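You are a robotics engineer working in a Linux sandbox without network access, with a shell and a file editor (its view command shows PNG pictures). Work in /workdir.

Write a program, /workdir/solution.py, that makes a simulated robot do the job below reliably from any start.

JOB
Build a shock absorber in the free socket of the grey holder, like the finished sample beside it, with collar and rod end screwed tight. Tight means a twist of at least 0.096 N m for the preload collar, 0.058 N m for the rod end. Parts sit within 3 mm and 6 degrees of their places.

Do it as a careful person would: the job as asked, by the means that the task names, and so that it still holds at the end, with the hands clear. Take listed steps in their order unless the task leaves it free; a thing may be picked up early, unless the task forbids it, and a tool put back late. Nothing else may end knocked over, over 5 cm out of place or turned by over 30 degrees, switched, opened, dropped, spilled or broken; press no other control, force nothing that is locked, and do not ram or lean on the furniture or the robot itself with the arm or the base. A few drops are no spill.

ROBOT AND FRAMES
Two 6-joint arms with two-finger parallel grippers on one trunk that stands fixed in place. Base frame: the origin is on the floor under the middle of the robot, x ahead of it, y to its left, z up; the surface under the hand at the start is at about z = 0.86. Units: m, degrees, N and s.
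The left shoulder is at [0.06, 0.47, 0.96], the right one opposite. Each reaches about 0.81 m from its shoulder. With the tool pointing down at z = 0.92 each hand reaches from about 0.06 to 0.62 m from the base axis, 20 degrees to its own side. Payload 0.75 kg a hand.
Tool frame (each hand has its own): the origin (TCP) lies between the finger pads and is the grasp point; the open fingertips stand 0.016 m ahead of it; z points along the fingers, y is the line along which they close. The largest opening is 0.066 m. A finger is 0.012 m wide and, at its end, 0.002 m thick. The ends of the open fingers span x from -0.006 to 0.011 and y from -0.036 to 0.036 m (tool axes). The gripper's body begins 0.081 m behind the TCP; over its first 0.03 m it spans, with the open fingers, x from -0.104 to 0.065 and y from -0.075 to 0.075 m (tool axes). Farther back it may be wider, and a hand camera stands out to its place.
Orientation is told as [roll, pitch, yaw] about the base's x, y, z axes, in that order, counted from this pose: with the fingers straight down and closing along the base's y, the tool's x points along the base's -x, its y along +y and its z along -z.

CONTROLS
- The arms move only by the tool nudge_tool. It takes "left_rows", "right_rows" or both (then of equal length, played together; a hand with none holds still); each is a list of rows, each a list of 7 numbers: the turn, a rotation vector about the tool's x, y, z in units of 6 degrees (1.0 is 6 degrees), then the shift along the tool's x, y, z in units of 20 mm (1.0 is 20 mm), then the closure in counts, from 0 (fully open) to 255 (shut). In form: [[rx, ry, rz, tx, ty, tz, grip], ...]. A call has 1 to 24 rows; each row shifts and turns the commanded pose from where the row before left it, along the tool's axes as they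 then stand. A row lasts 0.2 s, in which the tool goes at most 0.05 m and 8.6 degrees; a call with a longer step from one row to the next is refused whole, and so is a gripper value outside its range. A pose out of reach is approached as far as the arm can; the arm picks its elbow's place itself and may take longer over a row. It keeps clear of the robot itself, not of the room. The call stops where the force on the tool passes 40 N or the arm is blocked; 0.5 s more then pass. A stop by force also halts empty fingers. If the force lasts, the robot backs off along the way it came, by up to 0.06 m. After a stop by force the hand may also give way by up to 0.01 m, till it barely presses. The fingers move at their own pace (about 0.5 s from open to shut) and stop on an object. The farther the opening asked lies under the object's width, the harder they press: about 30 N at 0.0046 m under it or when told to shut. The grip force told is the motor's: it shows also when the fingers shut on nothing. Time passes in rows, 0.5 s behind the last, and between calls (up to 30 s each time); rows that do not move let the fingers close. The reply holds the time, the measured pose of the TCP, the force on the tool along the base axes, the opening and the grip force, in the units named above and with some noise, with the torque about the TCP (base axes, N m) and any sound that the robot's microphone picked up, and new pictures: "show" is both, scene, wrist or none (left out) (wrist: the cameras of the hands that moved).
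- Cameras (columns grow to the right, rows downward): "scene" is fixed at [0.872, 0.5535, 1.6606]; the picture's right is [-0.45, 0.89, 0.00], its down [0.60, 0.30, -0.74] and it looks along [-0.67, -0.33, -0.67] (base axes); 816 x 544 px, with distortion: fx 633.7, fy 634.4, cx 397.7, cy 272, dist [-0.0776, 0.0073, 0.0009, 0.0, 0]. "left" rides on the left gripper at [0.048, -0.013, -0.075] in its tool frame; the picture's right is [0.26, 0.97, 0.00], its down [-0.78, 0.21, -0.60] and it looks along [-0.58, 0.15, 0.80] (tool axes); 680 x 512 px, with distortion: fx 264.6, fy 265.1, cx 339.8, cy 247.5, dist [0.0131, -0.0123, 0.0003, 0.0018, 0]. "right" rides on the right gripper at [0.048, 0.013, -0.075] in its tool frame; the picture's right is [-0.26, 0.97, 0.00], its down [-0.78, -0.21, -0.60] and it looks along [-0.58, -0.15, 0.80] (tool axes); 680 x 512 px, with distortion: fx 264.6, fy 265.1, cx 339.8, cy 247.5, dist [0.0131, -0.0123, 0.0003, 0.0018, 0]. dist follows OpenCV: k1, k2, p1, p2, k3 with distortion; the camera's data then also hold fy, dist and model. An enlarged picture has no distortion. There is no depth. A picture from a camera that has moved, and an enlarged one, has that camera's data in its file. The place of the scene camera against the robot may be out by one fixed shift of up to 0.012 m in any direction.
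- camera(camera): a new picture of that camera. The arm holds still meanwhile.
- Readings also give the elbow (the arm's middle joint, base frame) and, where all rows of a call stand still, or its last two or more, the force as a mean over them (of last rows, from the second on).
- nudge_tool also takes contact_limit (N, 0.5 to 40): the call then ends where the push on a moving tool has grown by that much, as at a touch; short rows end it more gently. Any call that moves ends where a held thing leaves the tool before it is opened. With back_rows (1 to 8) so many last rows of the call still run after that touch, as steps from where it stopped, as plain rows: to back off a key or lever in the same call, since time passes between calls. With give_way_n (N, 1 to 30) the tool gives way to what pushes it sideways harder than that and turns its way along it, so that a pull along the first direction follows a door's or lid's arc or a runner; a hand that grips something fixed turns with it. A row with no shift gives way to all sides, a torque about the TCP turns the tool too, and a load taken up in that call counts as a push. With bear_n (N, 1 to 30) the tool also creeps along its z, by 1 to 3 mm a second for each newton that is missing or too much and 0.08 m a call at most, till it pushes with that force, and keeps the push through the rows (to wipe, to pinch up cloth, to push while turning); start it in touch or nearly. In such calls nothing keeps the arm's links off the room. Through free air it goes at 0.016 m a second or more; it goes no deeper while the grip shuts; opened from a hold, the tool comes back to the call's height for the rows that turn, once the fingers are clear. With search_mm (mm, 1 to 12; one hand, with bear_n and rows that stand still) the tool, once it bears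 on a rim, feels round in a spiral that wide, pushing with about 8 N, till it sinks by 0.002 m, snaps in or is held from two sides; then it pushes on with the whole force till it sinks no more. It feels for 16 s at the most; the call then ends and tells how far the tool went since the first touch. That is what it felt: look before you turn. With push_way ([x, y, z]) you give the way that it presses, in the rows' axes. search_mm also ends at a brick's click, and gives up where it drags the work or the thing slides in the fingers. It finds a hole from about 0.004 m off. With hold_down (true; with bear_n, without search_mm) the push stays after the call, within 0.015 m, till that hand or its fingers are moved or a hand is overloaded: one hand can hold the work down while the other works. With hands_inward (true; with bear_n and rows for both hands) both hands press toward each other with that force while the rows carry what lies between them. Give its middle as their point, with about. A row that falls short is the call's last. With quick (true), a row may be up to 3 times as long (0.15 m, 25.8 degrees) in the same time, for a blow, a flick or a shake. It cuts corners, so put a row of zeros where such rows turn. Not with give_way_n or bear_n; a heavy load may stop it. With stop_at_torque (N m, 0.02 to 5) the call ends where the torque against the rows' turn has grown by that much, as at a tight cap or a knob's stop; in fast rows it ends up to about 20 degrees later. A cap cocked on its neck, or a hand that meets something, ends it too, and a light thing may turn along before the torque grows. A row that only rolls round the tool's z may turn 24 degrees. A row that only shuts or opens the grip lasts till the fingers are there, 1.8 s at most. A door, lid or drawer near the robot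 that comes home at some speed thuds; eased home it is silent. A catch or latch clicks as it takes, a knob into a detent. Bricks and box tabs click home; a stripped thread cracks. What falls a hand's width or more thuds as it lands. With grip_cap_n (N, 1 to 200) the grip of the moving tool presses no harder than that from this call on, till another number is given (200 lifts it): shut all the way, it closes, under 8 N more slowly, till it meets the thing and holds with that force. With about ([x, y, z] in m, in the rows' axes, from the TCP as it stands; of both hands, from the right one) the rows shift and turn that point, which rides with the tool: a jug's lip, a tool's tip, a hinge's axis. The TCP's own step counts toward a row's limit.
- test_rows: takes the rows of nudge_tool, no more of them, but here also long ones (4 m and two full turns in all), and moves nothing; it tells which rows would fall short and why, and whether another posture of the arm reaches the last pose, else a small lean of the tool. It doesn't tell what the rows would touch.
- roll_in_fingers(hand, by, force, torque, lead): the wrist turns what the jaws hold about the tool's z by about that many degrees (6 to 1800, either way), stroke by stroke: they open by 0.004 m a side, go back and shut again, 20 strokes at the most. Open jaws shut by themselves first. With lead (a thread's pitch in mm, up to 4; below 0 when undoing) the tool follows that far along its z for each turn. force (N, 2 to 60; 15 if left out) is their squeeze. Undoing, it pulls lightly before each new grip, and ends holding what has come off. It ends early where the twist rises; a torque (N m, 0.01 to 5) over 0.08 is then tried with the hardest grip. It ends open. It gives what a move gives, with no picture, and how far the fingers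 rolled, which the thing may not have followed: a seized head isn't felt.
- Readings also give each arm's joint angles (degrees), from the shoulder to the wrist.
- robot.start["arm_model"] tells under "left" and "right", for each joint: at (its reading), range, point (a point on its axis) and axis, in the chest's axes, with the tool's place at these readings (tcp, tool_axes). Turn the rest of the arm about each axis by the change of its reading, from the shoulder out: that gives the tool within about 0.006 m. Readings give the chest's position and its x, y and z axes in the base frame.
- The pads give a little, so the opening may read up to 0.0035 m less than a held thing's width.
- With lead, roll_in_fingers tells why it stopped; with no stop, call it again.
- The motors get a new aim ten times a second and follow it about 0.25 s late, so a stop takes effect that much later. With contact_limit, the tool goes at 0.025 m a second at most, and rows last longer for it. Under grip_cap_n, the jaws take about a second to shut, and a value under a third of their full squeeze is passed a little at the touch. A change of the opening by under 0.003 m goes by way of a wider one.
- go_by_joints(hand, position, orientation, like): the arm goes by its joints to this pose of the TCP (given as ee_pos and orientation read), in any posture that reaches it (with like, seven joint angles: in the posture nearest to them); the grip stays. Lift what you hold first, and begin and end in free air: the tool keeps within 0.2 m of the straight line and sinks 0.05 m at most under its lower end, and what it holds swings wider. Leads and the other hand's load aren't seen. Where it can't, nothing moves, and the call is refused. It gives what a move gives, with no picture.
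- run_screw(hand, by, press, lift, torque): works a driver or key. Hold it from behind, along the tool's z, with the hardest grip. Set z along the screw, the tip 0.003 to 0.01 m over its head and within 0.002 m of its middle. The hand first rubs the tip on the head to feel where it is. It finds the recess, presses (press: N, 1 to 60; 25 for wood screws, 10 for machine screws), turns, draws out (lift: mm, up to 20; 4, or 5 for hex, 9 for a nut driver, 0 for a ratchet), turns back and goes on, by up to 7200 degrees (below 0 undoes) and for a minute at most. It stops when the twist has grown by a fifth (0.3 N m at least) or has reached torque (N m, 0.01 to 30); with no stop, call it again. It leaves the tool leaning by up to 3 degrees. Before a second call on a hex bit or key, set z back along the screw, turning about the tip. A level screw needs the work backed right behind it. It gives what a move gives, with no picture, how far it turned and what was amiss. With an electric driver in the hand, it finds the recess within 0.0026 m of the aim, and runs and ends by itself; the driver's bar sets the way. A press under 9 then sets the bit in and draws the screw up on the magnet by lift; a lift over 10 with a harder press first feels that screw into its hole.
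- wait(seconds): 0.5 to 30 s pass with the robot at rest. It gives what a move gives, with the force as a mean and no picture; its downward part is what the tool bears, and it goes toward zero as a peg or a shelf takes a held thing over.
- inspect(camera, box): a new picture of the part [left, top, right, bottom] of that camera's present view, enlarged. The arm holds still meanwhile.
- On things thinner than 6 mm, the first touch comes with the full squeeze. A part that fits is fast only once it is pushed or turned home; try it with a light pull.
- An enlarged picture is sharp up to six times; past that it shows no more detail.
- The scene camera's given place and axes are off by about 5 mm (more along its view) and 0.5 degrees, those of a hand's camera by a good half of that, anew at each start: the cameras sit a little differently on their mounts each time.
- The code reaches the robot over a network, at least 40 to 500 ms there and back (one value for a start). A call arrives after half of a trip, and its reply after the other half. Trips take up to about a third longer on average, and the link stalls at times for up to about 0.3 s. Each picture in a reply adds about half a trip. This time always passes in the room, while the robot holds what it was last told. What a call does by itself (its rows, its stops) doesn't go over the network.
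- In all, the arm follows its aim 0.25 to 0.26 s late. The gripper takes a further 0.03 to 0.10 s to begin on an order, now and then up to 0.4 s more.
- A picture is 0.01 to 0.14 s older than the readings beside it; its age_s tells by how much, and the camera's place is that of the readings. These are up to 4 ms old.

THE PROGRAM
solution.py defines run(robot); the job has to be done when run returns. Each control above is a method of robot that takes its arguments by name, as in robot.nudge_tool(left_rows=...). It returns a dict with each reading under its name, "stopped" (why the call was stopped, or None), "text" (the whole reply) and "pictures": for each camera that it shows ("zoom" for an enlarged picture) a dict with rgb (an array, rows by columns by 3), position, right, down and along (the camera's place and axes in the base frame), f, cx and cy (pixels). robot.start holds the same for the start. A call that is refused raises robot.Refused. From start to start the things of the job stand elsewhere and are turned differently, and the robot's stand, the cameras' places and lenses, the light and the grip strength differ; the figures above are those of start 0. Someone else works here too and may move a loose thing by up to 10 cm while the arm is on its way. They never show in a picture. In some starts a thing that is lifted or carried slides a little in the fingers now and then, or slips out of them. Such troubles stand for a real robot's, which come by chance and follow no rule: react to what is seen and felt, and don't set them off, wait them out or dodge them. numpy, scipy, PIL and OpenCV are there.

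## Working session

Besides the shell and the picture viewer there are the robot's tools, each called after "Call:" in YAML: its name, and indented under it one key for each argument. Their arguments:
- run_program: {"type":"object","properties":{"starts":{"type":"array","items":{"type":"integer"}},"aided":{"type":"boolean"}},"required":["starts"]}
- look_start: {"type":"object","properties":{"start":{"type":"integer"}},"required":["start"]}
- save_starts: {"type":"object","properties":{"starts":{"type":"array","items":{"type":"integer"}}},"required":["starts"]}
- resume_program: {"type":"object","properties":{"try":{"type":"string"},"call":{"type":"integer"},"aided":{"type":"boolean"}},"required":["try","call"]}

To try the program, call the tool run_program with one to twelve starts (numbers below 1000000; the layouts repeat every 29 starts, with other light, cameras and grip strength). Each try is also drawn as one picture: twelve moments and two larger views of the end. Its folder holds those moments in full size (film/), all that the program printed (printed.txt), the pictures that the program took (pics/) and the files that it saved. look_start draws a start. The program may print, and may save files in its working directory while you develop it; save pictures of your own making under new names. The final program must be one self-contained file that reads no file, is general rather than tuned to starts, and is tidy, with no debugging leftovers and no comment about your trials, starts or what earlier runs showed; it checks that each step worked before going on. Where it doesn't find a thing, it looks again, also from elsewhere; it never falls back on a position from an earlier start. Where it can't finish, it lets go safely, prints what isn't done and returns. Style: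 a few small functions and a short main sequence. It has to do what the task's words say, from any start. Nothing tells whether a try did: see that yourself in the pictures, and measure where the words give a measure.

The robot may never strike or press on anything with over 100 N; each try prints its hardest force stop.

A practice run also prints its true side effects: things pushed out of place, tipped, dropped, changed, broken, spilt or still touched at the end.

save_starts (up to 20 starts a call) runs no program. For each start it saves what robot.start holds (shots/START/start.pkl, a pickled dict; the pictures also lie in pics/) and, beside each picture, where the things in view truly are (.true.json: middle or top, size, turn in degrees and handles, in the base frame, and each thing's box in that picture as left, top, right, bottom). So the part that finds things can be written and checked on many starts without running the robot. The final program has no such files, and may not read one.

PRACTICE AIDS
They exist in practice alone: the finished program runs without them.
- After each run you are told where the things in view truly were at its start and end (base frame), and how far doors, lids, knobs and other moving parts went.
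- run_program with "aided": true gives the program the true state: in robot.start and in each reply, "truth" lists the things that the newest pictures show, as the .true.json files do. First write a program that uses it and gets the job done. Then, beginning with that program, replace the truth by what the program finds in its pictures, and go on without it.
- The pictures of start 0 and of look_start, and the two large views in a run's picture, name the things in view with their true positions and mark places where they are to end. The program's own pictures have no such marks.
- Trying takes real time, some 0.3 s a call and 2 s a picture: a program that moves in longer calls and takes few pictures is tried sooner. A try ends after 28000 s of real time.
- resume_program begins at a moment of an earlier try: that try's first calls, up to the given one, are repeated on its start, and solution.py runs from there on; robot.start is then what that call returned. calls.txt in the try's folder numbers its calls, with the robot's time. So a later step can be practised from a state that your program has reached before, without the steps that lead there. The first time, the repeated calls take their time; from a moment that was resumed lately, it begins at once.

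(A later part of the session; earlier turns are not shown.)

```bash
cd /workdir; cat src/a_geo.py src/b_see.py src/c_things.py
```

```text
"""Builds a shock absorber in the free socket of the holder.

Lengths are in mm and angles in degrees. The work frame has its origin on the bench under the free
socket, z up, and the sample on its -y side.
"""
from collections import namedtuple
from functools import lru_cache
from itertools import cycle, islice, product

import cv2
import numpy as np
from numpy.linalg import inv, norm
from scipy.optimize import least_squares
from scipy.spatial import ConvexHull
from scipy.spatial.transform import Rotation


class Trouble(Exception):
    """A step did not work."""


# ---------------------------------------------------------------- poses and shapes

UP = np.array([0, 0, 1.0])


def pose(shift=(0, 0, 0), turn=(0, 0, 0)):
    T = np.eye(4)
    T[:3, :3], T[:3, 3] = cv2.Rodrigues(np.radians(np.asarray(turn, float)))[0], shift
    return T


def twist(T):
    return np.r_[T[:3, 3], Rotation.from_matrix(T[:3, :3]).as_rotvec(degrees=True)]


def screw(x):
    return pose(x[:3], x[3:])


def up(height, yaw=0):
    return pose((0, 0, height), (0, 0, yaw))


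def apply(T, points):
    return np.asarray(points) @ T[:3, :3].T + T[:3, 3]


def wrap(angle):
    return (angle + 180) % 360 - 180


def unit(v):
    return v / (norm(v, axis=-1, keepdims=True) + 1e-12)


# A shape is a list of convex pieces. Each row of `edges` is a point on an edge, the edge's direction
# and the normals of the two faces that meet there; `planes` bound the volume that hides other edges.
Piece = namedtuple("Piece", "edges planes")


def stroke(a, b, left=(0, 0, 0), right=(0, 0, 0), spacing=1.5):
    a, b = np.asarray(a, float), np.asarray(b, float)
    count = int(np.clip(round(norm(b - a) / spacing), 1, 24))
    return [[a + (b - a) * (i + 0.5) / count, unit(b - a), left, right] for i in range(count)]


def solid(corners, show="bst"):
    """The convex hull of the corners, showing the edges at its bottom, sides and top as asked."""
    hull, edges = ConvexHull(corners), []
    low, high = corners[:, 2].min(), corners[:, 2].max()
    for i, j in np.ndindex(hull.neighbors.shape):
        left, right = hull.equations[[i, hull.neighbors[i, j]], :3]
        a, b = corners[np.delete(hull.simplices[i], j)]
        kind = "b" if a[2] == b[2] == low else "t" if a[2] == b[2] == high else "s"
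        if i < hull.neighbors[i, j] and left @ right < 0.9999 and kind in show:
            edges += stroke(a, b, left, right)
    return [Piece(np.reshape(edges, (-1, 4, 3)), np.unique(hull.equations.round(5), axis=0))]


def ring(radius, z, sides=40):
    t = np.linspace(0, 2 * np.pi, sides, endpoint=False)
    return np.c_[radius * np.cos(t), radius * np.sin(t), np.full(sides, z)]


def lathe(profile, show="bst", sides=40):
    return solid(np.concatenate([ring(radius, z, sides) for radius, z in profile]), show)


def drum(radius, low, high, show="bst", bevel=0, sides=40):
    profile = [(radius - bevel, low), (radius, low + bevel), (radius, high - bevel), (radius - bevel, high)]
    return lathe(sorted(set(profile)), show, sides)


def block(x, y, low, high, show="bst"):
    return solid(np.array([(i, j, k) for i in (-x, x) for j in (-y, y) for k in (low, high)], float), show)


def line(points, closed=False):
    ends = np.roll(points, -1, 0) if closed else points[1:]
    return [Piece(np.array([e for a, b in zip(points, ends) for e in stroke(a, b)]), np.zeros((0, 4)))]


def circle(radius, z, sides=20):
    return line(ring(radius, z, sides), True)


def wire(path, radius, sides=18):
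    edges = []
    for a, b in zip(path, path[1:]):
        along = unit(b - a)
        across = unit(np.cross(along, UP))
        out = ring(1, 0, 2 * sides) @ [across, np.cross(along, across), along]
        edges += [[(a + b) / 2 + radius * out[k - 1], along, out[k - 2], out[k]] for k in range(0, 2 * sides, 2)]
    return [Piece(np.array(edges), np.zeros((0, 4)))]


def moved(shape, T):
    back = inv(T)
    return [Piece(p.edges @ T[:3, :3].T + np.outer([1, 0, 0, 0], T[:3, 3]), p.planes @ back) for p in shape]


def hidden(points, eye, shape):
    """Which of the points a piece of the shape hides from the eye."""
    result = np.zeros(len(points), bool)
    for planes in (p.planes for p in shape if len(p.planes)):
        near, far = points @ planes[:, :3].T + planes[:, 3] + 0.15, planes @ np.r_[eye, 1] + 0.15
        cross = near / (near - far + 1e-12)
        enter = np.where(near > far, cross, 0).max(1, initial=0)
        leave = np.where(near <= far, cross, 1).min(1, initial=1)
        result |= enter < leave
    return result


def outline(shape, eye, screens=()):
    """Points and directions of the shape's creases and silhouettes that the eye sees."""
    points, along, left, right = np.concatenate([p.edges for p in shape]).transpose(1, 0, 2)
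    a, b = ((eye - points) * left).sum(1) >= 0, ((eye - points) * right).sum(1) >= 0
    keep = (a != b) | (a & ((left * right).sum(1) < 0.93))
    keep[keep] = ~hidden(points[keep], eye, [*shape, *screens])
    return points[keep], along[keep]


# ---------------------------------------------------------------- pictures

GRID = 2.5
TINTS = np.array([[0.1, 0.1, 0.1], [1, -1, 0], [0, 1, -1]])  # log RGB to brightness, redness and yellowness


def camera_pose(picture):
    axes = Rotation.from_matrix(np.column_stack([picture[k] for k in ("right", "down", "along")]))
    return pose(1000 * np.asarray(picture["position"]), axes.as_rotvec(degrees=True))


class View:
    """An enlarged picture, its camera's pose in the work frame, and what blocks its sight."""

    def __init__(self, picture, camera, screens=()):
        self.rgb = cv2.GaussianBlur(picture["rgb"].astype(np.float32), (0, 0), 0.8)
        self.f, self.centre = picture["f"], np.array([picture["cx"], picture["cy"]])
        self.camera, self.screens = camera, list(screens)

    def pixels(self, points):
        seen = apply(inv(self.camera), points)
        return self.centre + self.f * seen[..., :2] / np.maximum(seen[..., 2:], 1)

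    def covers(self, uv, margin=4):
        return ((uv > margin) & (uv < np.array(self.rgb.shape[1::-1]) - 1 - margin)).all(-1)

    def edges(self, shape, T):
        """The shape's edges at pose T: pixels, normals, and how a twist of T moves them along these."""
        eye = inv(T) @ self.camera
        points, along = outline(shape, eye[:3, 3], moved(self.screens, inv(T)))
        uv = self.pixels(apply(T, points))
        normal = unit(self.pixels(apply(T, points + 0.01 * along)) - uv)[:, ::-1] * [1, -1]
        depth = apply(inv(eye), points)[:, 2:]
        pull = np.c_[self.f * normal, ((self.centre - uv) * normal).sum(1)] / depth @ eye[:3, :3].T
        keep = self.covers(uv)
        return uv[keep], normal[keep], np.c_[pull, np.radians(np.cross(points, pull))][keep]

    def offsets(self, uv, normal, reach):
        """How far along each normal the picture's nearest clear edge lies, and how clear it is."""
        steps = np.arange(-int(2 * reach) - 3, int(2 * reach) + 4) / 2
        probe = uv[:, None] + normal[:, None] * steps[:, None]
        sideways = normal[:, None, ::-1] * [1, -1]
        profile = np.mean([cv2.remap(self.rgb, (probe + k * sideways).astype(np.float32), None, cv2.INTER_CUBIC,
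                                     borderMode=cv2.BORDER_REPLICATE) for k in (-3, -1.5, 0, 1.5, 3)], 0)
        slope, steps = norm(profile[:, 2:] - profile[:, :-2], axis=2), steps[2:-2]
        a, b, c = slope[:, :-2], slope[:, 1:-1], slope[:, 2:]
        merit = np.where((b >= a) & (b > c) & (b > 2.5), np.sqrt(b) * np.exp(-(steps / reach) ** 2), 0)
        best = np.arange(len(uv)), merit.argmax(1)
        a, b, c = a[best], b[best], c[best]
        return steps[best[1]] + (a - c) / 4 / np.minimum(a - 2 * b + c, -1e-6), (merit[best] > 0) * np.minimum(b / 12, 1)

    def edge_maps(self, shrink):
        """For twelve directions, how much each pixel of the shrunk picture looks like an edge across it."""
        small = cv2.resize(16 * np.sqrt(self.rgb), None, fx=1 / shrink, fy=1 / shrink, interpolation=cv2.INTER_AREA)
        gx, gy = (cv2.Sobel(cv2.GaussianBlur(small, (0, 0), 0.7), -1, *d) / 8 for d in ((1, 0), (0, 1)))
        slopes = np.array([norm(gx * np.cos(a) + gy * np.sin(a), axis=2) for a in np.arange(12) * np.pi / 12])
        clear = np.maximum(slopes - 1.5 * np.roll(slopes, 6, 0), 0).astype(np.float32)
        return np.array([cv2.GaussianBlur(m / (m + 4), (0, 0), 1) for m in clear])


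Fit = namedtuple("Fit", "pose score doubt")


def scan(view, shape, guesses, radius, shrink=2):
    """The best of the guessed poses, and where it fits when shifted across the view by up to radius."""
    depth = apply(inv(view.camera), guesses[0][:3, 3])[2]
    reach, best = int(np.clip(radius * view.f / depth / shrink, 1, 150)), (-1, guesses[0], guesses[0])
    maps = np.pad(view.edge_maps(shrink), ((0, 0), (reach, reach), (reach, reach)))
    for T in guesses:
        uv, normal, pull = view.edges(shape, T)
        if len(uv) < 12:
            continue
        ways = np.round(np.arctan2(normal[:, 1], normal[:, 0]) * 12 / np.pi).astype(int) % 12
        votes = sum(maps[k, v:v + 2 * reach + 1, u:u + 2 * reach + 1]
                    for k, (u, v) in zip(ways, (uv / shrink).astype(int))) / (len(uv) + 10)
        if votes.max() > best[0]:
            shift = shrink * (np.array(np.unravel_index(votes.argmax(), votes.shape))[::-1] - reach)
            best = votes.max(), T, T @ pose(np.linalg.lstsq(pull[:, :3], normal @ shift, rcond=0.01)[0])
    return best[1:]


def fit(view, shape, expected, start, spread, reach=8):
    """Lays the shape's edges onto those in the view; spread tells how far from `expected` it may be."""
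    T, stiffness = start, np.diag(1 / np.asarray(spread, float))
    for reach in np.geomspace(reach, 1.5, 7):
        uv, normal, pull = view.edges(shape, T)
        if len(uv) < 12:
            return Fit(expected, 0, np.diag(spread) ** 2)
        offset, clear = view.offsets(uv, normal, reach)
        step, drift = np.zeros(6), twist(inv(expected) @ T)
        for softness in (1, 0.5, 0.25, 0.25):
            weight = clear / np.hypot(1, (pull @ step - offset) / (softness * reach)) / np.sqrt(reach)
            system = np.r_[pull * weight[:, None], stiffness]
            step = np.linalg.lstsq(system, np.r_[offset * weight, -stiffness @ drift], rcond=None)[0]
        T = T @ screw(step)
    near = abs(pull @ step - offset) < np.maximum(0.8, 0.16 * norm(pull[:, :3], axis=1))
    return Fit(T, np.minimum(2 * clear, 1) @ near / max(len(uv), 80), inv(system.T @ system))


def likely_places(view, part, bench):
    """The points of the bench's grid where the view shows a patch of the part's colour and size, best first."""
    def layer(image, z):
        return cv2.remap(image.astype(np.float32), view.pixels(bench + [0, 0, z]).astype(np.float32), None, cv2.INTER_LINEAR)

    def in_sight(points):
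        return view.covers(view.pixels(points)) & ~hidden(points, view.camera[:3, 3], view.screens)

    tint, probes = np.log(view.rgb + 12) @ TINTS.T, bench[::6, ::6].reshape(-1, 3)
    u, v = view.pixels(probes[in_sight(probes)]).astype(int).T
    tint -= np.median(tint[v, u], 0)
    share = tint @ part.tint / norm(part.tint) ** 2
    stray = norm(tint - share[..., None] * part.tint, axis=2) / (0.35 * norm(part.tint) * np.maximum(share, 0.5))
    alike = np.clip(share, 0, 1) * np.exp(-0.5 * (stray ** 2 + np.maximum(share - 1.5, 0) ** 2))
    bare = np.exp(-(norm(tint, axis=2) / 0.15) ** 2)
    layers = np.mean([layer(np.dstack([alike, bare]), z) for z in np.linspace(*part.band, 5)], 0)
    near, far = (cv2.GaussianBlur(layers, (0, 0), size / GRID) for size in (0.3 * part.width, 0.5 * part.width + 12))
    votes = (near[..., 0] - 1.3 * far[..., 0]) * far[..., 1] ** 0.7
    peaks = (votes == cv2.dilate(votes, np.ones((11, 11)))) & (votes > 0.04)
    places = bench[peaks][np.argsort(-votes[peaks])]
    return places[in_sight(places + [0, 0, np.mean(part.band)])]


# ---------------------------------------------------------------- the things of the job

def fingers(opening):
    """Both fingers in the tool frame: their volume, and the edges that show well."""
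    shape = []
    for side in (1, -1):
        def at(x, y, back):
            return np.array([x, side * (opening / 2 - 0.1 + y), 15.8 - back])
        front, rear, notch = at(-1.3, 0, 0), at(9.5, 0, 0), at(2.8, 1.45, 18.1)
        shape += line([at(-11.1, 2.4, 30), front, rear, at(14.8, 2.4, 30)])
        shape += line([at(0, 2.4, 30), notch, at(5.5, 2.4, 30)])
        corners = [at(x, y, back) for back, xs, ys in ((0, (-1.3, 9.5), (0.2, 1.5)), (60, (-21, 20), (5, 26)))
                   for x in xs for y in ys]
        shape += solid(np.array(corners), "")
        shape += solid(np.array([at(x, y, back) for x, back in ((18, 50), (35, 62), (35, 80), (0, 80))
                                 for y in (4, 28)]), "")
    return shape


def eye():
    profile = ((4.85, 8.7), (6.76, 18.74), (5.06, 23.9), (0, 26))
    shape = solid(np.unique([(x, side * y, z) for x in (-3.54, 3.54) for side in (1, -1) for y, z in profile], axis=0), "st")
    return shape + [p for x in (-3.88, 3.88) for r in (1.57, 3.52) for p in moved(circle(r, 0, 16), pose((x, 0, 18.95), (0, 90, 0)))]


def spring():
    coil = np.tile(ring(11.85, 0, 12), (8, 1))[:85] + np.outer(np.linspace(3, 62, 85), [0, 0, 1])
    ends = [drum(12.7, z, z + 2)[0]._replace(planes=np.zeros((0, 4))) for z in (0, 63)]
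    return wire(coil, 1.04) + ends + circle(10.45, 2, 40) + circle(10.45, 65, 40)


SAMPLE_AT = pose((0, -72, 0))
BODY = (drum(12.4, 18, 34.2, sides=6) + drum(9.9, 34.2, 48.7, "st") + drum(9.57, 48.7, 78, "st")
        + lathe([(9.57, 78), (7.48, 80.5)], "t") + drum(7.48, 80.5, 85, "st") + drum(2, 85, 126.2, "st"))
COLLAR = drum(15, 0, 9) + circle(10.2, 9, 40)
STOP = drum(7, 0, 12, bevel=0.3) + circle(3.4, 12)
SPRING = spring()
CUP = drum(9, 0, 4, "") + drum(13.5, 4, 10, bevel=0.3) + drum(7, 9.7, 14, "st", 0.3) + circle(2.4, 14)
ROD_END = drum(6.5, 0, 9, bevel=0.3) + eye()
SOCKET = drum(17, 4.6, 30, sides=6)
HOLDER = (moved(block(30.36, 64.73, -1.1, 4.6, "bt"), pose((0, -36, 0))) + SOCKET + circle(14.4, 30, 6)
          + [p for x in (-25.26, 25.26) for y in (-95.25, 23.25) for p in moved(circle(2.3, 4.6, 12), pose((x, y, 0)))]
          + moved(SOCKET + drum(15, 34.8, 43.9) + drum(9.57, 43.9, 78, "s") + drum(9, 43.9, 109, "")
                  + moved(CUP, up(104.7)) + moved(ROD_END, up(119.2)), SAMPLE_AT))

# Heights count from a part's own origin: `foot` is its lowest point, `hold` where the fingertips go, and
# `band` where it has its `tint` against the bench. `yaws` are the turns at which it looks different.
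# `meet`, `rest` and `seat` are the origin's heights over the bench where it first meets the build, where
# it comes to rest by its weight, and where it ends. `torque` (N m) is what it is screwed to.
Part = namedtuple("Part", "name shape tint band yaws width foot height hold squeeze meet rest seat torque tilt lie",
                  defaults=(0, np.eye(4)))
PARTS = [
    Part("shock body", BODY, (-0.3, 0.17, 0.37), (52, 76), range(-30, 30, 10), 19, 7, 126, 55, 15, 12, 0, 0, 0),
    Part("preload collar", COLLAR, (-0.22, 0.66, 0.46), (3, 9), [0], 30, 0, 9, 3, 10, 80.5, 38.2, 34.2, 0.15),
    Part("bump stop", STOP, (-0.27, 0.95, -0.15), (3, 10), [0], 14, 0, 12, 4, 10, 126.2, 86, 86, 0),
    Part("shock spring", SPRING, (-0.09, 0.02, 0.45), (8, 58), range(-180, 180, 30), 25, 0, 65, 45, 10, 80.5, 43.2, 43.2, 0),
    Part("spring cup", CUP, (-0.3, -0.13, -0.27), (6, 12), [0], 27, 0, 14, 4, 10, 126.2, 104.7, 104.7, 0),
    Part("rod end", ROD_END, (-0.02, -0.08, -0.2), (5, 23), range(-90, 90, 15), 13, 0, 26, 3.5, 12, 126.2, 122.8, 119.2, 0.11)]
SAMPLE_SPRING = PARTS[3]._replace(tint=(-0.23, 0.07, 0.6), band=(50, 100))
# How a part may have fallen: tilted so far, and spun so far about its own axis.
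FALLS = {"shock body": [(tilt, 30) for tilt in (8, 16, *range(67, 116, 8))], "bump stop": [(91, 0)],
         "shock spring": [(91, spin) for spin in range(0, 360, 45)], "rod end": [(91, 90), (99, 0)]}
LYING = 45


def fallen(part, tilt, spin):
    """The form of a part that has tipped with its top toward x; `lie` is the pose that the fingers take it in."""
    if tilt < LYING:  # caught by its block
        T = up(part.hold) @ pose(turn=(0, tilt, 0)) @ up(-part.hold)
        return part._replace(shape=moved(part.shape, T), yaws=range(-12, 13, 6), tilt=tilt)
    T = pose(turn=(0, tilt, 0)) @ up(-part.hold - 5, spin)
    level = -apply(T, np.concatenate([p.edges[:, 0] for p in part.shape]))[:, 2].min()
    return part._replace(shape=moved(part.shape, up(level) @ T), band=(level - 3, level + 5), yaws=range(-12, 13, 6),
                         hold=level - 4.5, tilt=tilt, lie=up(level) @ T)


def placings(part, place):
    """The poses that a part may have at a place on the bench, as far as its yaws do not cover them."""
    return [pose(place, (0, 0, yaw)) for yaw in (range(-165, 180, 30) if part.tilt else [0])]


def rims(part):
    return apply(part.lie, np.r_[ring(part.width / 2, part.foot, 8), ring(part.width / 2, part.height, 8)])
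```

```bash
cd /workdir; cat src/d_arm.py src/e_plan.py
```

```text
# ---------------------------------------------------------------- arms

JOINTS = [0, 1, 3, 4, 5, 6]
SAG = np.array([0, 2.05, 1.5, 5, 3, 0])  # how far a joint gives under the hand, per metre of lever
STICK = np.array([0.12, 0.65, 0.1, 0, 0, 0])  # how far friction lets a joint trail its command
FINGERS_DOWN = pose(turn=(0, 180, 0))
CORNER, FRONT_CORNER = np.array([(9.5, 0, 15.8), (-1.3, 0, 15.8)])  # of the fingertips, tool frame
OPEN, BENCH = 66, 860


def hand_pose(point, heading, lean):
    """The tool with its fingertips' lower corner at the point, leaning forward along the heading."""
    corner = CORNER if lean >= 0 else FRONT_CORNER
    return pose(point, (0, 0, heading)) @ pose(turn=(0, -lean, 0)) @ FINGERS_DOWN @ pose(-corner)


def heading_of(T):
    return np.degrees(np.arctan2(-T[0, 1], T[1, 1]))


def between(A, B, shift=25, turn=6):
    """Evenly spaced poses from A, which is left out, to B."""
    x = twist(inv(A) @ B)
    count = max(1, int(np.ceil(max(norm(x[:3]) / shift, norm(x[3:]) / turn))))
    return [A @ screw(x * (i + 1) / count) for i in range(count)]


def zoom_box(picture, camera, points, margin):
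    """The part of a camera's picture that holds these points with a margin (mm) round them."""
    seen = apply(inv(camera), points)
    depth = np.maximum(seen[:, 2:], 20)
    uv = [picture["cx"], picture["cy"]] + picture["f"] * seen[:, :2] / depth
    size, pad = np.array(picture["rgb"].shape[1::-1]), margin * picture["f"] / depth
    low, high = np.clip((uv - pad).min(0), 0, size), np.clip((uv + pad).max(0), 0, size)
    extent = size * np.clip(((high - low) / size).max(), 1 / 6, 1)
    corner = np.clip((low + high - extent) / 2, 0, size - extent)
    return [int(v) for v in (*corner, *(corner + extent))]


class Arm:
    """One arm: turns poses in the work frame into rows, and readings into poses in the work frame."""

    def __init__(self, robot, hand):
        start, model = robot.start, robot.start["arm_model"][hand]
        self.robot, self.hand, self.side = robot, hand, 1 if hand == "left" else -1
        chest = 1000 * np.array(start["chest position"])
        self.axes, self.pivots = unit(np.array(model["axis"])[JOINTS]), 1000 * np.array(model["point"])[JOINTS] + chest
        self.zero, self.range = np.array(model["at"])[JOINTS], np.array(model["range"])[JOINTS].T
        self.tool_zero = pose(1000 * np.array(model["tcp"]) + chest,
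                              Rotation.from_matrix(np.transpose(model["tool_axes"])).as_rotvec(degrees=True))
        self.stand, self.offsets, self.mount, self.sightings = up(-BENCH), np.zeros(6), np.eye(4), []
        self.bias, self.way, self.grip, self.lens = np.zeros(6), np.zeros(6), OPEN, start["pictures"][hand]
        self.read(start)
        self.told_camera = inv(self.reading) @ camera_pose(self.lens)
        self.command = self.forward(self.q + self.sag(self.q))[0]

    def forward(self, q):
        """The tool's pose in the base frame, and its twist per degree of each joint."""
        T, axes, pivots = np.eye(4), [], []
        for axis, pivot, angle in zip(self.axes, self.pivots, q - self.zero):
            axes.append(T[:3, :3] @ axis)
            pivots.append(apply(T, pivot))
            step = pose(turn=axis * angle)
            step[:3, 3] = pivot - apply(step, pivot)
            T = T @ step
        T = T @ self.tool_zero
        return T, np.c_[np.radians(np.cross(axes, T[:3, 3] - np.array(pivots))), axes].T

    def backward(self, T, q):
        for _ in range(25):
            now, jacobian = self.forward(q)
            error = np.r_[T[:3, 3] - now[:3, 3], twist(T @ inv(now))[3:]]
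            step = np.linalg.solve(jacobian.T @ jacobian + 1e-4 * np.eye(6), jacobian.T @ error)
            q = q + step * min(1, 20 / (abs(step).max() + 1e-9))
            if abs(step).max() < 1e-3:
                break
        return q

    def sag(self, q):
        T, jacobian = self.forward(q)
        weight = T[:3, :3] @ [-20, 0, -110]
        return SAG * (np.degrees(jacobian[2]) + np.cross(jacobian[3:].T, weight)[:, 2]) / 1000

    def tool(self, q=None):
        return self.stand @ self.forward((self.q if q is None else q) + self.offsets)[0]

    def joints(self, T, near):
        return self.backward(inv(self.stand) @ T, near + self.offsets) - self.offsets

    def read(self, reply):
        turn = Rotation.from_euler("xyz", reply[self.hand + "_orientation"], degrees=True).as_rotvec(degrees=True)
        self.reading = pose(1000 * np.array(reply[self.hand + "_ee_pos"]), turn) @ FINGERS_DOWN
        self.q = self.backward(self.reading, np.array(reply[self.hand + "_joint angles"])[JOINTS])
        self.opening, self.reply = 1000 * reply[self.hand + "_opening"], reply

    def lead(self, q):
        """How far the command has to lie beyond these joint angles for the arm to get there."""
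        return self.sag(q) + self.bias + STICK * self.way

    def send(self, commands, grip=None, **options):
        """Plays commanded base-frame poses as rows."""
        self.grip = self.grip if grip is None else grip
        while commands:
            chain = [self.command]
            for T in commands:
                chain += between(chain[-1], T, 48, 8.4)
            chain, commands = chain[:25], chain[25:]
            steps = [twist(inv(A) @ B) for A, B in zip(chain, chain[1:])]
            rows = [[*(x[3:] / 6), *(x[:3] / 20), max(255 * (1 - self.grip / 65.9), 0)] for x in steps]
            self.read(self.robot.nudge_tool(**{self.hand + "_rows": np.array(rows).tolist()}, **options))
            cut_short = self.reply["stopped"] or "out of reach" in self.reply["text"]
            self.command = self.forward(self.q + self.lead(self.q))[0] if cut_short else chain[-1]
            if self.reply["stopped"]:
                raise Trouble(self.reply["stopped"])

    def follow(self, path, grip=None, free=True):
        """Moves the tool through work-frame poses; a free move also teaches how far the joints fall short."""
        q, commands = self.q, []
        for T in path:
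            q, last = self.joints(T, q), q
            self.way = np.where(abs(q - last) > 0.08, np.sign(q - last), self.way)
            commands.append(self.forward(q + self.lead(q))[0])
        self.send(commands, grip)
        if free:
            self.bias = np.clip(self.bias + 0.4 * np.clip(q - self.q, -1.5, 1.5), -2.5, 2.5)

    def hold_on(self):
        """Makes the next move go on from the present command without a jump."""
        self.bias = np.clip(self.bias + self.backward(self.command, self.q) - self.q - self.lead(self.q), -2.5, 2.5)

    def move(self, T, stride, grip=None):
        self.follow(between(self.tool(), T, stride), grip)

    def edge(self, shift):
        """Shifts the tool by a few mm from its command; the level part goes by the joints that stick least."""
        q = self.backward(self.command, self.q)
        jacobian, ease = self.forward(q)[1], np.array([0, 0, 0.15, 1, 1, 0])
        level = self.stand[:3, :3] @ jacobian[:3] * ease * [[1], [1], [0.3]]
        step = ease * np.linalg.lstsq(np.r_[level, 0.2 * np.eye(6)], np.r_[shift[:2], np.zeros(7)], rcond=None)[0]
        step += np.linalg.solve(jacobian, np.r_[self.stand[2, :3] * shift[2], 0, 0, 0])
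        if step[1] * self.way[1] < 0:
            step[1], self.way[1] = step[1] - 1.6 * STICK[1] * self.way[1], -self.way[1]
        goal = self.forward(q + np.clip(step, -5, 5))[0]
        self.send([goal @ up(0, 1), goal])  # the roll makes the arm heed a small step

    def settle(self, point, goal, within, height=np.inf, tries=8):
        """Brings a point of the tool frame near a goal, sideways and in height; each step lands a little off."""
        for _ in range(tries):
            error = goal - apply(self.tool(), point)
            if norm(error[:2]) < within and abs(error[2]) < height:
                break
            self.edge(np.clip(0.7 * error * [1, 1, abs(error[2]) > height], -5, 5))

    def sink(self, point, goal, stride):
        """Lowers a point of the tool frame to a goal, keeping it over the goal; tells whether it got there."""
        lag = 0
        while lag < 16 and (lag < 3 or self.reply[self.hand + "_ft_force"][2] < 6):
            error = goal - apply(self.tool(), point)
            if error[2] > -0.8:
                return True
            step = max(error[2], -stride)
            self.edge(np.r_[np.clip(0.6 * error[:2], -1, 1), step])
            lag = max(lag - step - (goal - apply(self.tool(), point) - error)[2], 0)
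        return False

    def set_grip(self, opening, force=200, rows=3):
        self.send([self.command] * rows, opening, grip_cap_n=force)

    def torque(self, waits=0):
        """The clockwise torque (N m) that the fingers put on an upright thing, as a mean over some waits."""
        replies = [self.robot.wait(seconds=0.5) for _ in range(waits)] or [self.reply]
        moment = np.mean([reply[self.hand + "_moment"] for reply in replies], 0)
        return moment @ self.reading[:3, 2] / self.reading[2, 2]  # the last joint has the least friction

    def swing(self, T):
        """A free move by the joints to a base-frame pose, which also makes the command known again."""
        angles = Rotation.from_matrix((T @ FINGERS_DOWN)[:3, :3]).as_euler("xyz", degrees=True)
        self.read(self.robot.go_by_joints(hand=self.hand, position=(T[:3, 3] / 1000).tolist(), orientation=angles.tolist(),
                                          like=list(self.robot.start[self.hand + "_joint angles"])))
        self.command, self.bias = T, np.zeros(6)

    def look(self, points, margin, screens=()):
        """A view from the hand's camera, enlarged round these work-frame points."""
        tool = self.tool()
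        box = zoom_box(self.lens, tool @ self.mount @ self.told_camera, np.reshape(points, (-1, 3)), margin)
        picture = self.robot.inspect(camera=self.hand, box=box)["pictures"]["zoom"]
        camera = tool @ self.mount @ inv(self.reading) @ camera_pose(picture)
        return View(picture, camera, [*moved(fingers(self.opening), tool), *screens])

    def find_mount(self):
        """Measures from the open fingers how the camera sits on the hand."""
        tool, shape = self.tool(), fingers(self.opening)
        view = self.look(apply(tool, [(0, y, z) for y in (-35, 35) for z in (16, -12)]), 12)
        view.screens = []
        starts = [scan(view, shape, [tool @ pose((x, 0, z)) for x in range(-8, 9, 4)], 14)[1] for z in range(-21, 22, 3)]
        found = max((fit(view, shape, tool, T, [6, 6, 8, 0.2, 0.2, 0.2]) for T in starts), key=lambda f: f.score)
        return found._replace(pose=inv(found.pose) @ tool @ self.mount)

    def measure(self, shape, guesses, ends, radius, spread, screens, enough):
        """Looks for a shape near the guessed poses, and farther off if it fits badly there."""
        best = None
        for radius, spread in ((radius, spread), (radius + 10, np.multiply(spread, [4, 4, 3, 2, 2, 1]))):
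            view = self.look(apply(guesses[0], ends), 17 + radius, screens)
            found = fit(view, shape, *scan(view, shape, guesses, radius), spread)
            best = found if best is None or found.score > best.score + 0.05 else best
            if best.score > enough:
                break
        return best

    def see(self, part, guesses, radius, spread, screens=(), enough=0.55):
        turned = [T @ up(0, yaw) for T in guesses for yaw in part.yaws]
        spread = np.maximum(spread, [0, 0, 3, 3, 3, 0]) if part.tilt else spread
        ends = apply(part.lie, [part.foot * UP, part.height * UP])
        return self.measure(part.shape, turned, ends, radius, spread, screens, enough)

    def sight(self, radius, screens=()):
        """Looks at the holder to learn where the hand truly is; tells whether it was there."""
        view = self.look([(x, y, z) for x in (-30, 30) for y, z in ((-100, 0), (30, 0), (-72, 140))], 5 + radius / 2, screens)
        ray, doubt = unit(view.camera[:3, 3] - [0, 0, 40]), radius / 20
        guesses = [up(40) @ pose(ray * nearer * doubt, ray * roll * doubt) @ up(-40)
                   for roll in (0, -2, 2, -4, 4) for nearer in (0, -12, 12)]
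        found = fit(view, HOLDER, np.eye(4), scan(view, HOLDER, guesses, radius, 3)[1], [30] * 3 + [5] * 3, 12)
        if found.score > 0.5:
            self.learn(inv(found.pose) @ self.tool(), found.doubt)
        return found.score > 0.5

    def learn(self, tool, doubt):
        """Takes in where the tool was seen to be, and refits the joints' offsets and the arm's stand."""
        weight = np.linalg.cholesky(inv(doubt + np.diag([0.5, 0.5, 0.5, 0.2, 0.2, 0.2]) ** 2)).T
        self.sightings.append((self.q, inv(tool), weight))
        usual = np.array([0.5, 0.4, 0.4, 2, 1.5, 2.5, 200, 200, 4, 0.4, 0.4, 3])
        upright = pose([*inv(self.stand)[:2, 3], BENCH])

        def errors(x):
            stand = inv(upright @ screw(x[6:]))
            seen = [w @ twist(stand @ self.forward(q + x[:6])[0] @ back) for q, back, w in self.sightings]
            return np.r_[np.ravel(seen), x / usual]

        x = least_squares(errors, np.r_[self.offsets, np.zeros(6)], method="lm").x
        x = least_squares(errors, x, loss="soft_l1", x_scale=usual, max_nfev=10).x
        self.offsets, self.stand = x[:6], inv(upright @ screw(x[6:]))
        local = np.diag([1.2, 1.2, 1.2, 0.35, 0.35, 0.35]) ** 2
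        self.stand = screw(local @ inv(local + doubt) @ twist(tool @ inv(self.tool()))) @ self.stand


# ---------------------------------------------------------------- keeping clear

def hand_points(opening):
    """Points all over the hand in the tool frame: fingers, rail, both camera housings and wrist."""
    points = [(x, side * (opening / 2 + y), 15.8 - back)
              for back in range(0, 91, 10) for side in (1, -1) for y in (0, min(2 + 0.4 * back, 30))
              for x in (-2 - 0.33 * back, 3, 35 if 55 < back < 85 else 10 + 0.2 * back)]
    points += [(x, y, z) for x in (-35, 0, 35) for y in range(-75, 76, 15) for z in (-81, -96, -111)]
    points += [(x, y, z) for x in (-104, -80, -55, 50, 65) for y in range(-30, 31, 15) for z in (-70, -90, -111)]
    return np.r_[points, *(ring(45, z, 12) for z in (-130, -160, -190))]


def gap(points, posts):
    """The least distance of these points from upright posts, each given as x, y, radius and height."""
    x, y, radius, height = np.transpose(posts)[:, :, None]
    aside, above = np.hypot(points[:, 0] - x, points[:, 1] - y) - radius, points[:, 2] - height
    return np.where((aside > 0) & (above > 0), np.hypot(aside, above), np.maximum(aside, above)).min()


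def room(arm, T, points, posts):
    """The margin (mm) of a tool pose to the posts and the bench, to the arm's reach and to a straight wrist."""
    tool, placed = inv(arm.stand) @ T, apply(T, points)
    wrist = apply(tool, [0, 0, -200]) - arm.pivots[1]
    slope = np.arcsin(wrist[2] / norm(wrist)) - np.arccos(min(norm(wrist) / 606, 1))
    out = unit(wrist * [1, 1, 0])
    bend = tool[:3, 2] @ (np.sin(slope) * out - np.cos(slope) * UP) + 0.35 * abs(tool[:3, 2] @ np.cross(UP, out))
    return min(gap(placed, posts), placed[points[:, 2] < -50, 2].min(),
               602 - norm(wrist), norm(wrist[:2]) - 130, 90 * (bend - 0.24))


def outward(arm, point):
    """The heading from the arm's shoulder to a point."""
    x, y, _ = point - apply(arm.stand, arm.pivots[1])
    return np.degrees(np.arctan2(y, x))


def ahead(heading):
    return apply(up(0, heading), [1, 0, 0])


def glide(A, B, stride=30):
    """Tool poses from A to B on which the wrist goes straight and the hand turns by way of facing ahead."""
    wrists, turn = apply(A, [0, 0, -200]), heading_of(B) - heading_of(A)
    shift, tilt = apply(B, [0, 0, -200]) - wrists, twist(inv(A) @ up(0, -turn) @ B)[3:]
    count = int(max(norm(shift) / stride, norm((B - A)[:3, 3]) / stride, (abs(turn) + norm(tilt)) / 7)) + 1
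    level = pose(-wrists) @ A @ up(-200)
    return [pose(wrists + t * shift, (0, 0, t * turn)) @ level @ pose(turn=t * tilt) @ up(200)
            for t in np.arange(1, count + 1) / count]


def route(arm, start, goal, posts, points):
    """The shortest way that keeps clear of the posts: out and up, across, down and in."""
    ends = [(T, room(arm, T, points, posts)) for T in (start, goal)]

    def lack(A, B):
        return max(0, *(min(25, *(margin + 0.2 * norm((T - end)[:3, 3]) for end, margin in ends)) - room(arm, T, points, posts)
                        for T in glide(A, B, 15)))

    def exits(T):
        back = unit(T[:3, 2] * [1, 1, 0])
        shifts = {(max(height - T[2, 3], 0), distance) for height in (0, 80, 120, 160, 200, 250) for distance in (0, 50, 110)}
        turns = [pose(rise * UP - distance * back) @ T for rise, distance in shifts]
        return [(A, lack(T, A), norm((A - T)[:3, 3])) for A in turns]

    choices = [(A, B, max(a, b), near + far + norm((A - B)[:3, 3])) for A, a, near in exits(start) for B, b, far in exits(goal)]
    best = np.inf, None, None, None
    for A, B, worst, length in sorted(choices, key=lambda c: 30 * c[2] + c[3]):
        if 30 * worst + length >= best[0]:
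            break
        worst = max(worst, lack(A, B))
        best = min(best, (30 * worst + length, worst, A, B), key=lambda entry: entry[0])
    _, worst, A, B = best
    if worst > 14:
        raise Trouble(f"the {arm.hand} hand has no clear way")
    return glide(start, A) + glide(A, B) + glide(B, goal)
```

```bash
cd /workdir; sed -n 1,300p src/f_job.py
```

```text
# ---------------------------------------------------------------- the bench

# Fingertips, heading and lean of the left hand, which the right one mirrors: lookouts in the base frame
# with their height over the bench, close views in the work frame.
LOOKOUTS = [((200, 170, 290), -10, 28), ((330, 330, 270), -60, 35), ((230, 150, 270), -10, 10), ((280, 80, 240), 0, 30)]
CLOSE_VIEWS = [((-110, 30, 200), -25, 20), ((-130, 110, 185), -55, 35), ((-170, 0, 170), 0, 30),
               ((-150, -60, 180), 15, 25), ((-120, 20, 170), -20, 40)]
SEARCHED = np.stack(np.meshgrid(np.arange(200, 640, GRID), np.arange(-500, 400, GRID), [BENCH]), -1)[:, :, 0]
# Posts to keep clear of: the holder, the build, and the back of the bench with its tools and bottles.
HOLDER_POSTS, BUILD_POSTS = [(0, -72, 16, 146), (0, 0, 40, 8), (0, -72, 40, 8)], [(0, 0, 17, 31), (0, 0, 15, 146)]
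BACK_POSTS = [(10070, 0, 10000, 36), (130, -120, 60, 108), (130, -270, 65, 75), (52, 416, 85, 85), (0, 620, 170, 110)]
BENCH_TOP = (0, 0, 10000, 0)
LEANING = [up(17) @ pose(turn=(a, b, 0)) @ up(-16) for a, b in product((0, -2, 2, -4, 4, -6, 6), repeat=2)]


class Bench:
    """What is known of the things on the bench, and how the hands move and look among them."""

    def __init__(self, robot):
        self.robot, self.arms = robot, [Arm(robot, hand) for hand in ("left", "right")]
        self.places, self.block, self.done, self.build, self.axis = {}, [], [], [], np.eye(4)
        self.forms, self.carry, self.tried, self.mishap = {}, None, [], False
        self.lookouts = cycle(product(LOOKOUTS, self.arms[::-1]))

    def other(self, arm):
        return self.arms[arm is self.arms[0]]

    def posts(self, without=None):
        """What stands about besides the build."""
        loose = [(*self.places[p.name][:2, 3], max(p.width / 2, 10), rims(p)[:, 2].max())
                 for p in self.forms.values() if p.name in self.places and not (without and p.name == without.name)]
        return HOLDER_POSTS + BACK_POSTS + self.block + loose

    def travel(self, arm, goal, grip=None, load=()):
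        """Takes a hand to the goal, once the other one is out of the way."""
        self.park(self.other(arm))
        points = np.r_[hand_points(max(arm.grip, arm.opening, grip or 0)), np.reshape(load, (-1, 3))]
        arm.follow(route(arm, arm.tool(), goal, self.posts() + BUILD_POSTS + [BENCH_TOP], points), grip)

    def park(self, arm):
        home = pose((250, arm.side * 420, BENCH + 290)) @ FINGERS_DOWN
        if norm(arm.command - home) > 1:
            if arm.sightings:
                arm.follow(route(arm, arm.tool(), arm.stand @ home, self.posts() + BUILD_POSTS, hand_points(arm.opening)))
            arm.swing(home)

    def look_out(self, arm, point, heading, lean):
        mirrored = hand_pose(np.multiply(point, [1, arm.side, 1]), arm.side * heading, lean)
        self.travel(arm, arm.stand @ up(BENCH) @ mirrored, OPEN)

    def look_close(self, arm, point, heading, lean):
        goal = hand_pose(np.multiply(point, [1, arm.side, 1]) - [0, 20, 0], arm.side * heading, lean)
        wrist = apply(goal, [0, 0, -200]) - apply(arm.stand, arm.pivots[1])
        too_far = max(norm(wrist[:2]) - np.sqrt(580 ** 2 - wrist[2] ** 2), 0)
        self.travel(arm, pose(-too_far * unit(wrist * [1, 1, 0])) @ goal, OPEN)

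    def find_mount(self, arm):
        """Learns how the camera sits on the hand."""
        mounts = []
        for point, heading, _ in LOOKOUTS:
            self.look_out(arm, point, heading, 0)
            mounts.append(arm.find_mount())
            if mounts[-1].score > 0.6:
                break
        arm.mount = max(mounts, key=lambda found: found.score).pose

    def find_holder(self):
        """Puts the work frame on the holder, which it knows by the sample's spring."""
        for lookout, arm in product(LOOKOUTS, self.arms[::-1]):
            self.look_out(arm, *lookout)
            stand, area = arm.stand, apply(arm.stand, SEARCHED)
            for place in likely_places(arm.look(area[::20, ::20], 0), SAMPLE_SPRING, area)[:3]:
                arm.stand = SAMPLE_AT @ pose(-place) @ stand
                if arm.sight(45):
                    self.other(arm).stand = arm.stand
                    return
            arm.stand = stand
        raise Trouble("the holder is not to be seen")

    def calibrate(self, arm):
        """Learns from close views of the holder how far the arm's readings err."""
        for view in 2 * CLOSE_VIEWS:
            if len(arm.sightings) < 5:
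                self.look_close(arm, *view)
                arm.sight(25 if arm.sightings else 45)
        if len(arm.sightings) < 3:
            raise Trouble("the holder is not seen well enough")

    def survey(self):
        """Looks over the bench from one lookout after the other, until it knows where all loose parts are."""
        for lookout, arm in islice(self.lookouts, 2 * len(LOOKOUTS)):
            self.look_out(arm, *lookout)
            arm.sight(15, self.build)
            area = apply(arm.stand, SEARCHED) * [1, 1, 0]
            view = arm.look(area[::20, ::20], 0, moved(drum(19, 0, 150), SAMPLE_AT) + drum(19, 0, 150 if self.build else 32))
            for part in self.missing():
                self.spot(arm, part, view, area)
            if not self.missing():
                return

    def missing(self):
        return [part for part in PARTS if part.name not in [*self.places, *self.done]]

    def spot(self, arm, part, view, area):
        """Looks closer where a view hints at the part, which after a mishap may also have fallen over."""
        finds, taken = [], [post for post in self.posts() if part.shape is not BODY or post not in self.block]
        for form in [part] + [fallen(part, *fall) for fall in FALLS.get(part.name, ()) if self.mishap]:
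            for hint in [hint for hint in likely_places(view, form, area) if gap(hint[None], taken) > -3][:3]:
                found = arm.see(form, placings(form, hint), 20, [15, 15, 1.5, 0.3, 0.3, 10], enough=0)
                place = found.pose[:3, 3] * [1, 1, 0]
                if found.score > (0.52 if form.tilt else 0.45) and norm(place - hint) < 24 and gap(place[None], taken) > -3:
                    finds.append((found.score, form, pose(place, (0, 0, twist(found.pose)[5]))))
                    break
        if finds:
            _, form, T = max(finds, key=lambda entry: entry[0])
            self.forms[part.name], self.places[part.name] = form, T
            self.block = self.block or [(*T[:2, 3], 29, 26)] * (form.shape is BODY)

    def locate(self, part):
        """Tells whether the part stands loose on the bench, and looks for it if need be."""
        if part.name not in self.places:
            self.survey()
        return part.name in self.places

    def free_spot(self, part):
        """An empty spot in front of the holder, as near the robot's middle as may be."""
        spots = np.array([(x, y, 0) for x in (-140, -110) for y in range(-220, 221, 20)])
        return max(spots, key=lambda spot: min(gap(spot[None], self.posts(part)), 85 if part.tilt else 55)
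                   - 0.1 * abs(apply(inv(self.arms[0].stand), spot)[1]))

    def empty_hands(self):
        """Puts back a part that trouble has left in a hand, and opens fingers that may have shut on the thin rod."""
        carry = self.carry
        try:
            if carry and carry.holding(anew=True):
                carry.set_down(carry.source[:3, 3], carry.way.take)
        finally:
            if carry and carry.arm.grip == 0:
                let_go(carry.arm, carry.part)

    def sight(self, arm, screens):
        if arm.sight(15, self.build + screens):
            self.axis = np.eye(4)

    def find_axis(self, arm, screens):
        """Measures how the build, or else the empty socket, stands."""
        shape, ends = (self.build, [45 * UP, 126 * UP]) if self.build else (HOLDER, [0 * UP, 45 * UP])
        found = arm.measure(shape, [self.axis], ends, 6, [1.2, 1.2, 0.8, 0.7, 0.7, 2], screens, 0.45)
        if self.build and found.score < 0.47:
            other = arm.measure(shape, LEANING, ends, 3, [1.5, 1.5, 1.5, 1, 1, 2], screens, 0)
            found = other if other.score > found.score + 0.04 else found
        if found.score > 0.35:
            self.axis = found.pose

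    def leans(self):
        return bool(self.build) and norm(twist(self.axis)[3:5]) > 2.8

    def seated(self, arm, part, height):
        """Checks that the part sits on the build near this height; tells its pose there."""
        if self.build:
            self.find_axis(arm, moved(drum(part.width / 2, part.foot, part.height), self.axis @ up(height)))
        if self.leans():
            raise Trouble("the build leans in its socket")
        guesses = [self.axis @ up(height + z) for z in (0, -3, 3)]
        found = arm.see(part, guesses, 2, [1, 1, 3, 1, 1, 10], moved(self.build, self.axis), 0.5)
        where = inv(self.axis) @ found.pose
        if found.score < 0.4 or norm(where[:2, 3]) > 3 or not part.seat - 2.5 < where[2, 3] < part.rest + 2.5:
            raise Trouble(f"the {part.name} is not seen in its place")
        return where


# ---------------------------------------------------------------- carrying a part

HEADINGS = range(-110, 111, 5)
LEAST_ROOM = -10  # the posts are wider than the things that they stand for
Way = namedtuple("Way", "score margin arm lean take put")


def passing_height(part):
    """The least height at which the part passes over what it goes on."""
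    return 30 - part.foot if part.shape is BODY else 126.2


def stances(part, source, target):
    """Headings and leans of the hand to take the part, each with those that it may then be put with."""
    yaw = twist(source)[5]
    if part.tilt < LYING:
        return [((take, lean), [(put, lean) for put in HEADINGS if part.shape is not BODY or abs(take - yaw - put) <= 2.5])
                for lean, take in product(range(15, 51, 5), HEADINGS)]
    if target is None:  # taken from behind its top, a fallen part stands up as the hand leans forward
        return [((yaw, lean - part.tilt), [(put, lean) for put in range(-90, 91, 60)]) for lean in range(15, 61, 5)]
    return [((wrap(yaw + flip), lean), [(wrap(twist(target)[5] + flip), lean)])
            for flip, lean in product((0, 180), range(-35, 16, 10))]


def plan_way(bench, part, form, source, target=None):
    """The roomiest fresh way to take the part at the source and set it on the build, or down at a target."""
    points, posts, ways = hand_points(part.width + 18), bench.posts(part), []
    ends = [(source[:3, 3] + form.hold * UP, (0, 35), posts + BUILD_POSTS),
            (part.hold * UP, (part.seat, passing_height(part) + 20), posts) if target is None
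            else (target[:3, 3] + form.hold * UP, (0, 30), posts + BUILD_POSTS)]

    @lru_cache(None)
    def merit(arm, end, heading, lean):
        place, heights, posts = ends[end]
        aside = abs(heading - outward(arm, place))
        margin = min(165 - aside, *(room(arm, hand_pose(place + z * UP, heading, lean), points, posts) for z in heights))
        return min(margin, 16, 3 * margin - 20) - 0.04 * aside - max(aside - 110, 0) * (lean > 0), margin

    for arm, ((take, lean), puts) in product(bench.arms, stances(form, source, target)):
        worn = sum(1.5 + 3 * (abs(take - way.take) < 20) for way in bench.tried if way.arm is arm)
        for put, last_lean in puts:
            scores, margins = zip(merit(arm, 0, take, lean), merit(arm, 1, put, last_lean))
            ways.append(Way(sum(scores) - 0.15 * abs(last_lean - 30) - worn, min(margins), arm, lean, take, put))
    return max(ways, key=lambda way: way.score)


def let_go(arm, part):
    arm.set_grip(part.width + 14)
    arm.move(pose(12 * UP - 25 * ahead(heading_of(arm.tool()))) @ arm.tool(), 8)


class Carry:
    """One hand with one part, from taking it to letting it go; `held` is the part's pose in the tool frame."""

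    def __init__(self, bench, part, way):
        self.bench, self.part, self.way, self.arm = bench, part, way, way.arm
        self.form, self.source, self.held = bench.forms[part.name], bench.places[part.name], None

    def deliver(self, spot=None):
        """Takes the part and sets it on the build, or down at a spot."""
        self.bench.carry = self
        self.pick()
        if spot is None:
            self.set_in()
        else:
            self.set_down(spot, self.way.put)

    def holding(self, anew=False):
        if self.held is None or self.arm.grip > 0:
            return False
        if anew:
            self.arm.set_grip(0, self.part.squeeze, 7)
        return self.arm.opening > 4.5

    def find(self, radius, spread, least):
        """Measures the part on the bench from close by."""
        part, expected = self.part, self.source
        found = self.arm.see(self.form, [expected], radius, spread)
        if found.score < least - 0.08 * (part.height > 30 and not self.form.tilt):  # tall parts stand before clutter
            self.bench.places.clear()
            raise Trouble(f"the {part.name} is not where it was seen")
        self.source = self.bench.places[part.name] = found.pose
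        if norm((found.pose - expected)[:2, 3]) > 15:
            raise Trouble(f"the {part.name} has moved")

    def pick(self):
        arm, part, forward = self.arm, self.part, ahead(self.way.take)

        def grasp(above=0):
            spot = apply(self.source, self.form.hold * UP) + (0.5 if part.height < 30 else 4) * forward
            return hand_pose(spot + above * (UP - 0.5 * forward), self.way.take, self.way.lean)

        self.bench.travel(arm, grasp(35), OPEN)
        self.find(10, [5, 5, 1.5, 0.3, 0.3, 10], 0.48)
        arm.move(grasp(8), 10, part.width + 18)
        self.find(2, [2, 2, 1, 0.3, 0.3, 3], 0.38)
        arm.sink(CORNER, apply(grasp(), CORNER), 4)
        arm.settle(CORNER, apply(grasp(), CORNER), 1.2, tries=2)
        arm.set_grip(0, part.squeeze, 7)
        self.bench.tried.append(self.way)
        self.held = inv(arm.tool()) @ self.bench.places.pop(part.name) @ self.form.lie
        self.held[1, 3] -= apply(self.held, part.hold * UP)[1]
        taken = apply(self.held, part.hold * UP)
        arm.move(up(40) @ arm.tool(), 8)
        self.check()
        if norm(apply(self.held, part.hold * UP) - taken) > 15:
            raise Trouble(f"the {part.name} slips in the fingers")

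    def check(self, screens=()):
        """Measures how the part lies in the hand; it may have slid or swung between the pads."""
        if not self.holding():
            raise Trouble(f"the {self.part.name} is not in the hand")
        tool, spread = self.arm.tool(), [1.5, 1.5, 1.5, 2, 2, 10]
        slid = [up(-z) @ tool @ self.held for z in (4, 6, 8, 10, 2, 12, -3, -6)]
        slipped = [up(-z) @ tool @ self.held for z in (24, 15, 19, 29, 34)]
        swung = [tool @ up(10) @ pose(turn=(0, angle, 0)) @ up(-10) @ self.held for angle in sorted(range(-30, 31, 6), key=abs)]
        found = self.arm.see(self.part, [tool @ self.held], 2, spread, screens, 0)
        for search in ((slid, 2, spread), (slipped, 4, [3, 3, 3, 4, 4, 10]), (swung, 8, [5, 2, 5, 8, 8, 10])):
            if found.score < 0.62:
                other = self.arm.see(self.part, *search, screens, 0)
                found = other if other.score > max(found.score + 0.05, 0.56) else found
        if found.score > 0.4:
            self.held = inv(tool) @ found.pose

    def shape(self):
        return moved(self.part.shape, self.arm.tool() @ self.held)
```

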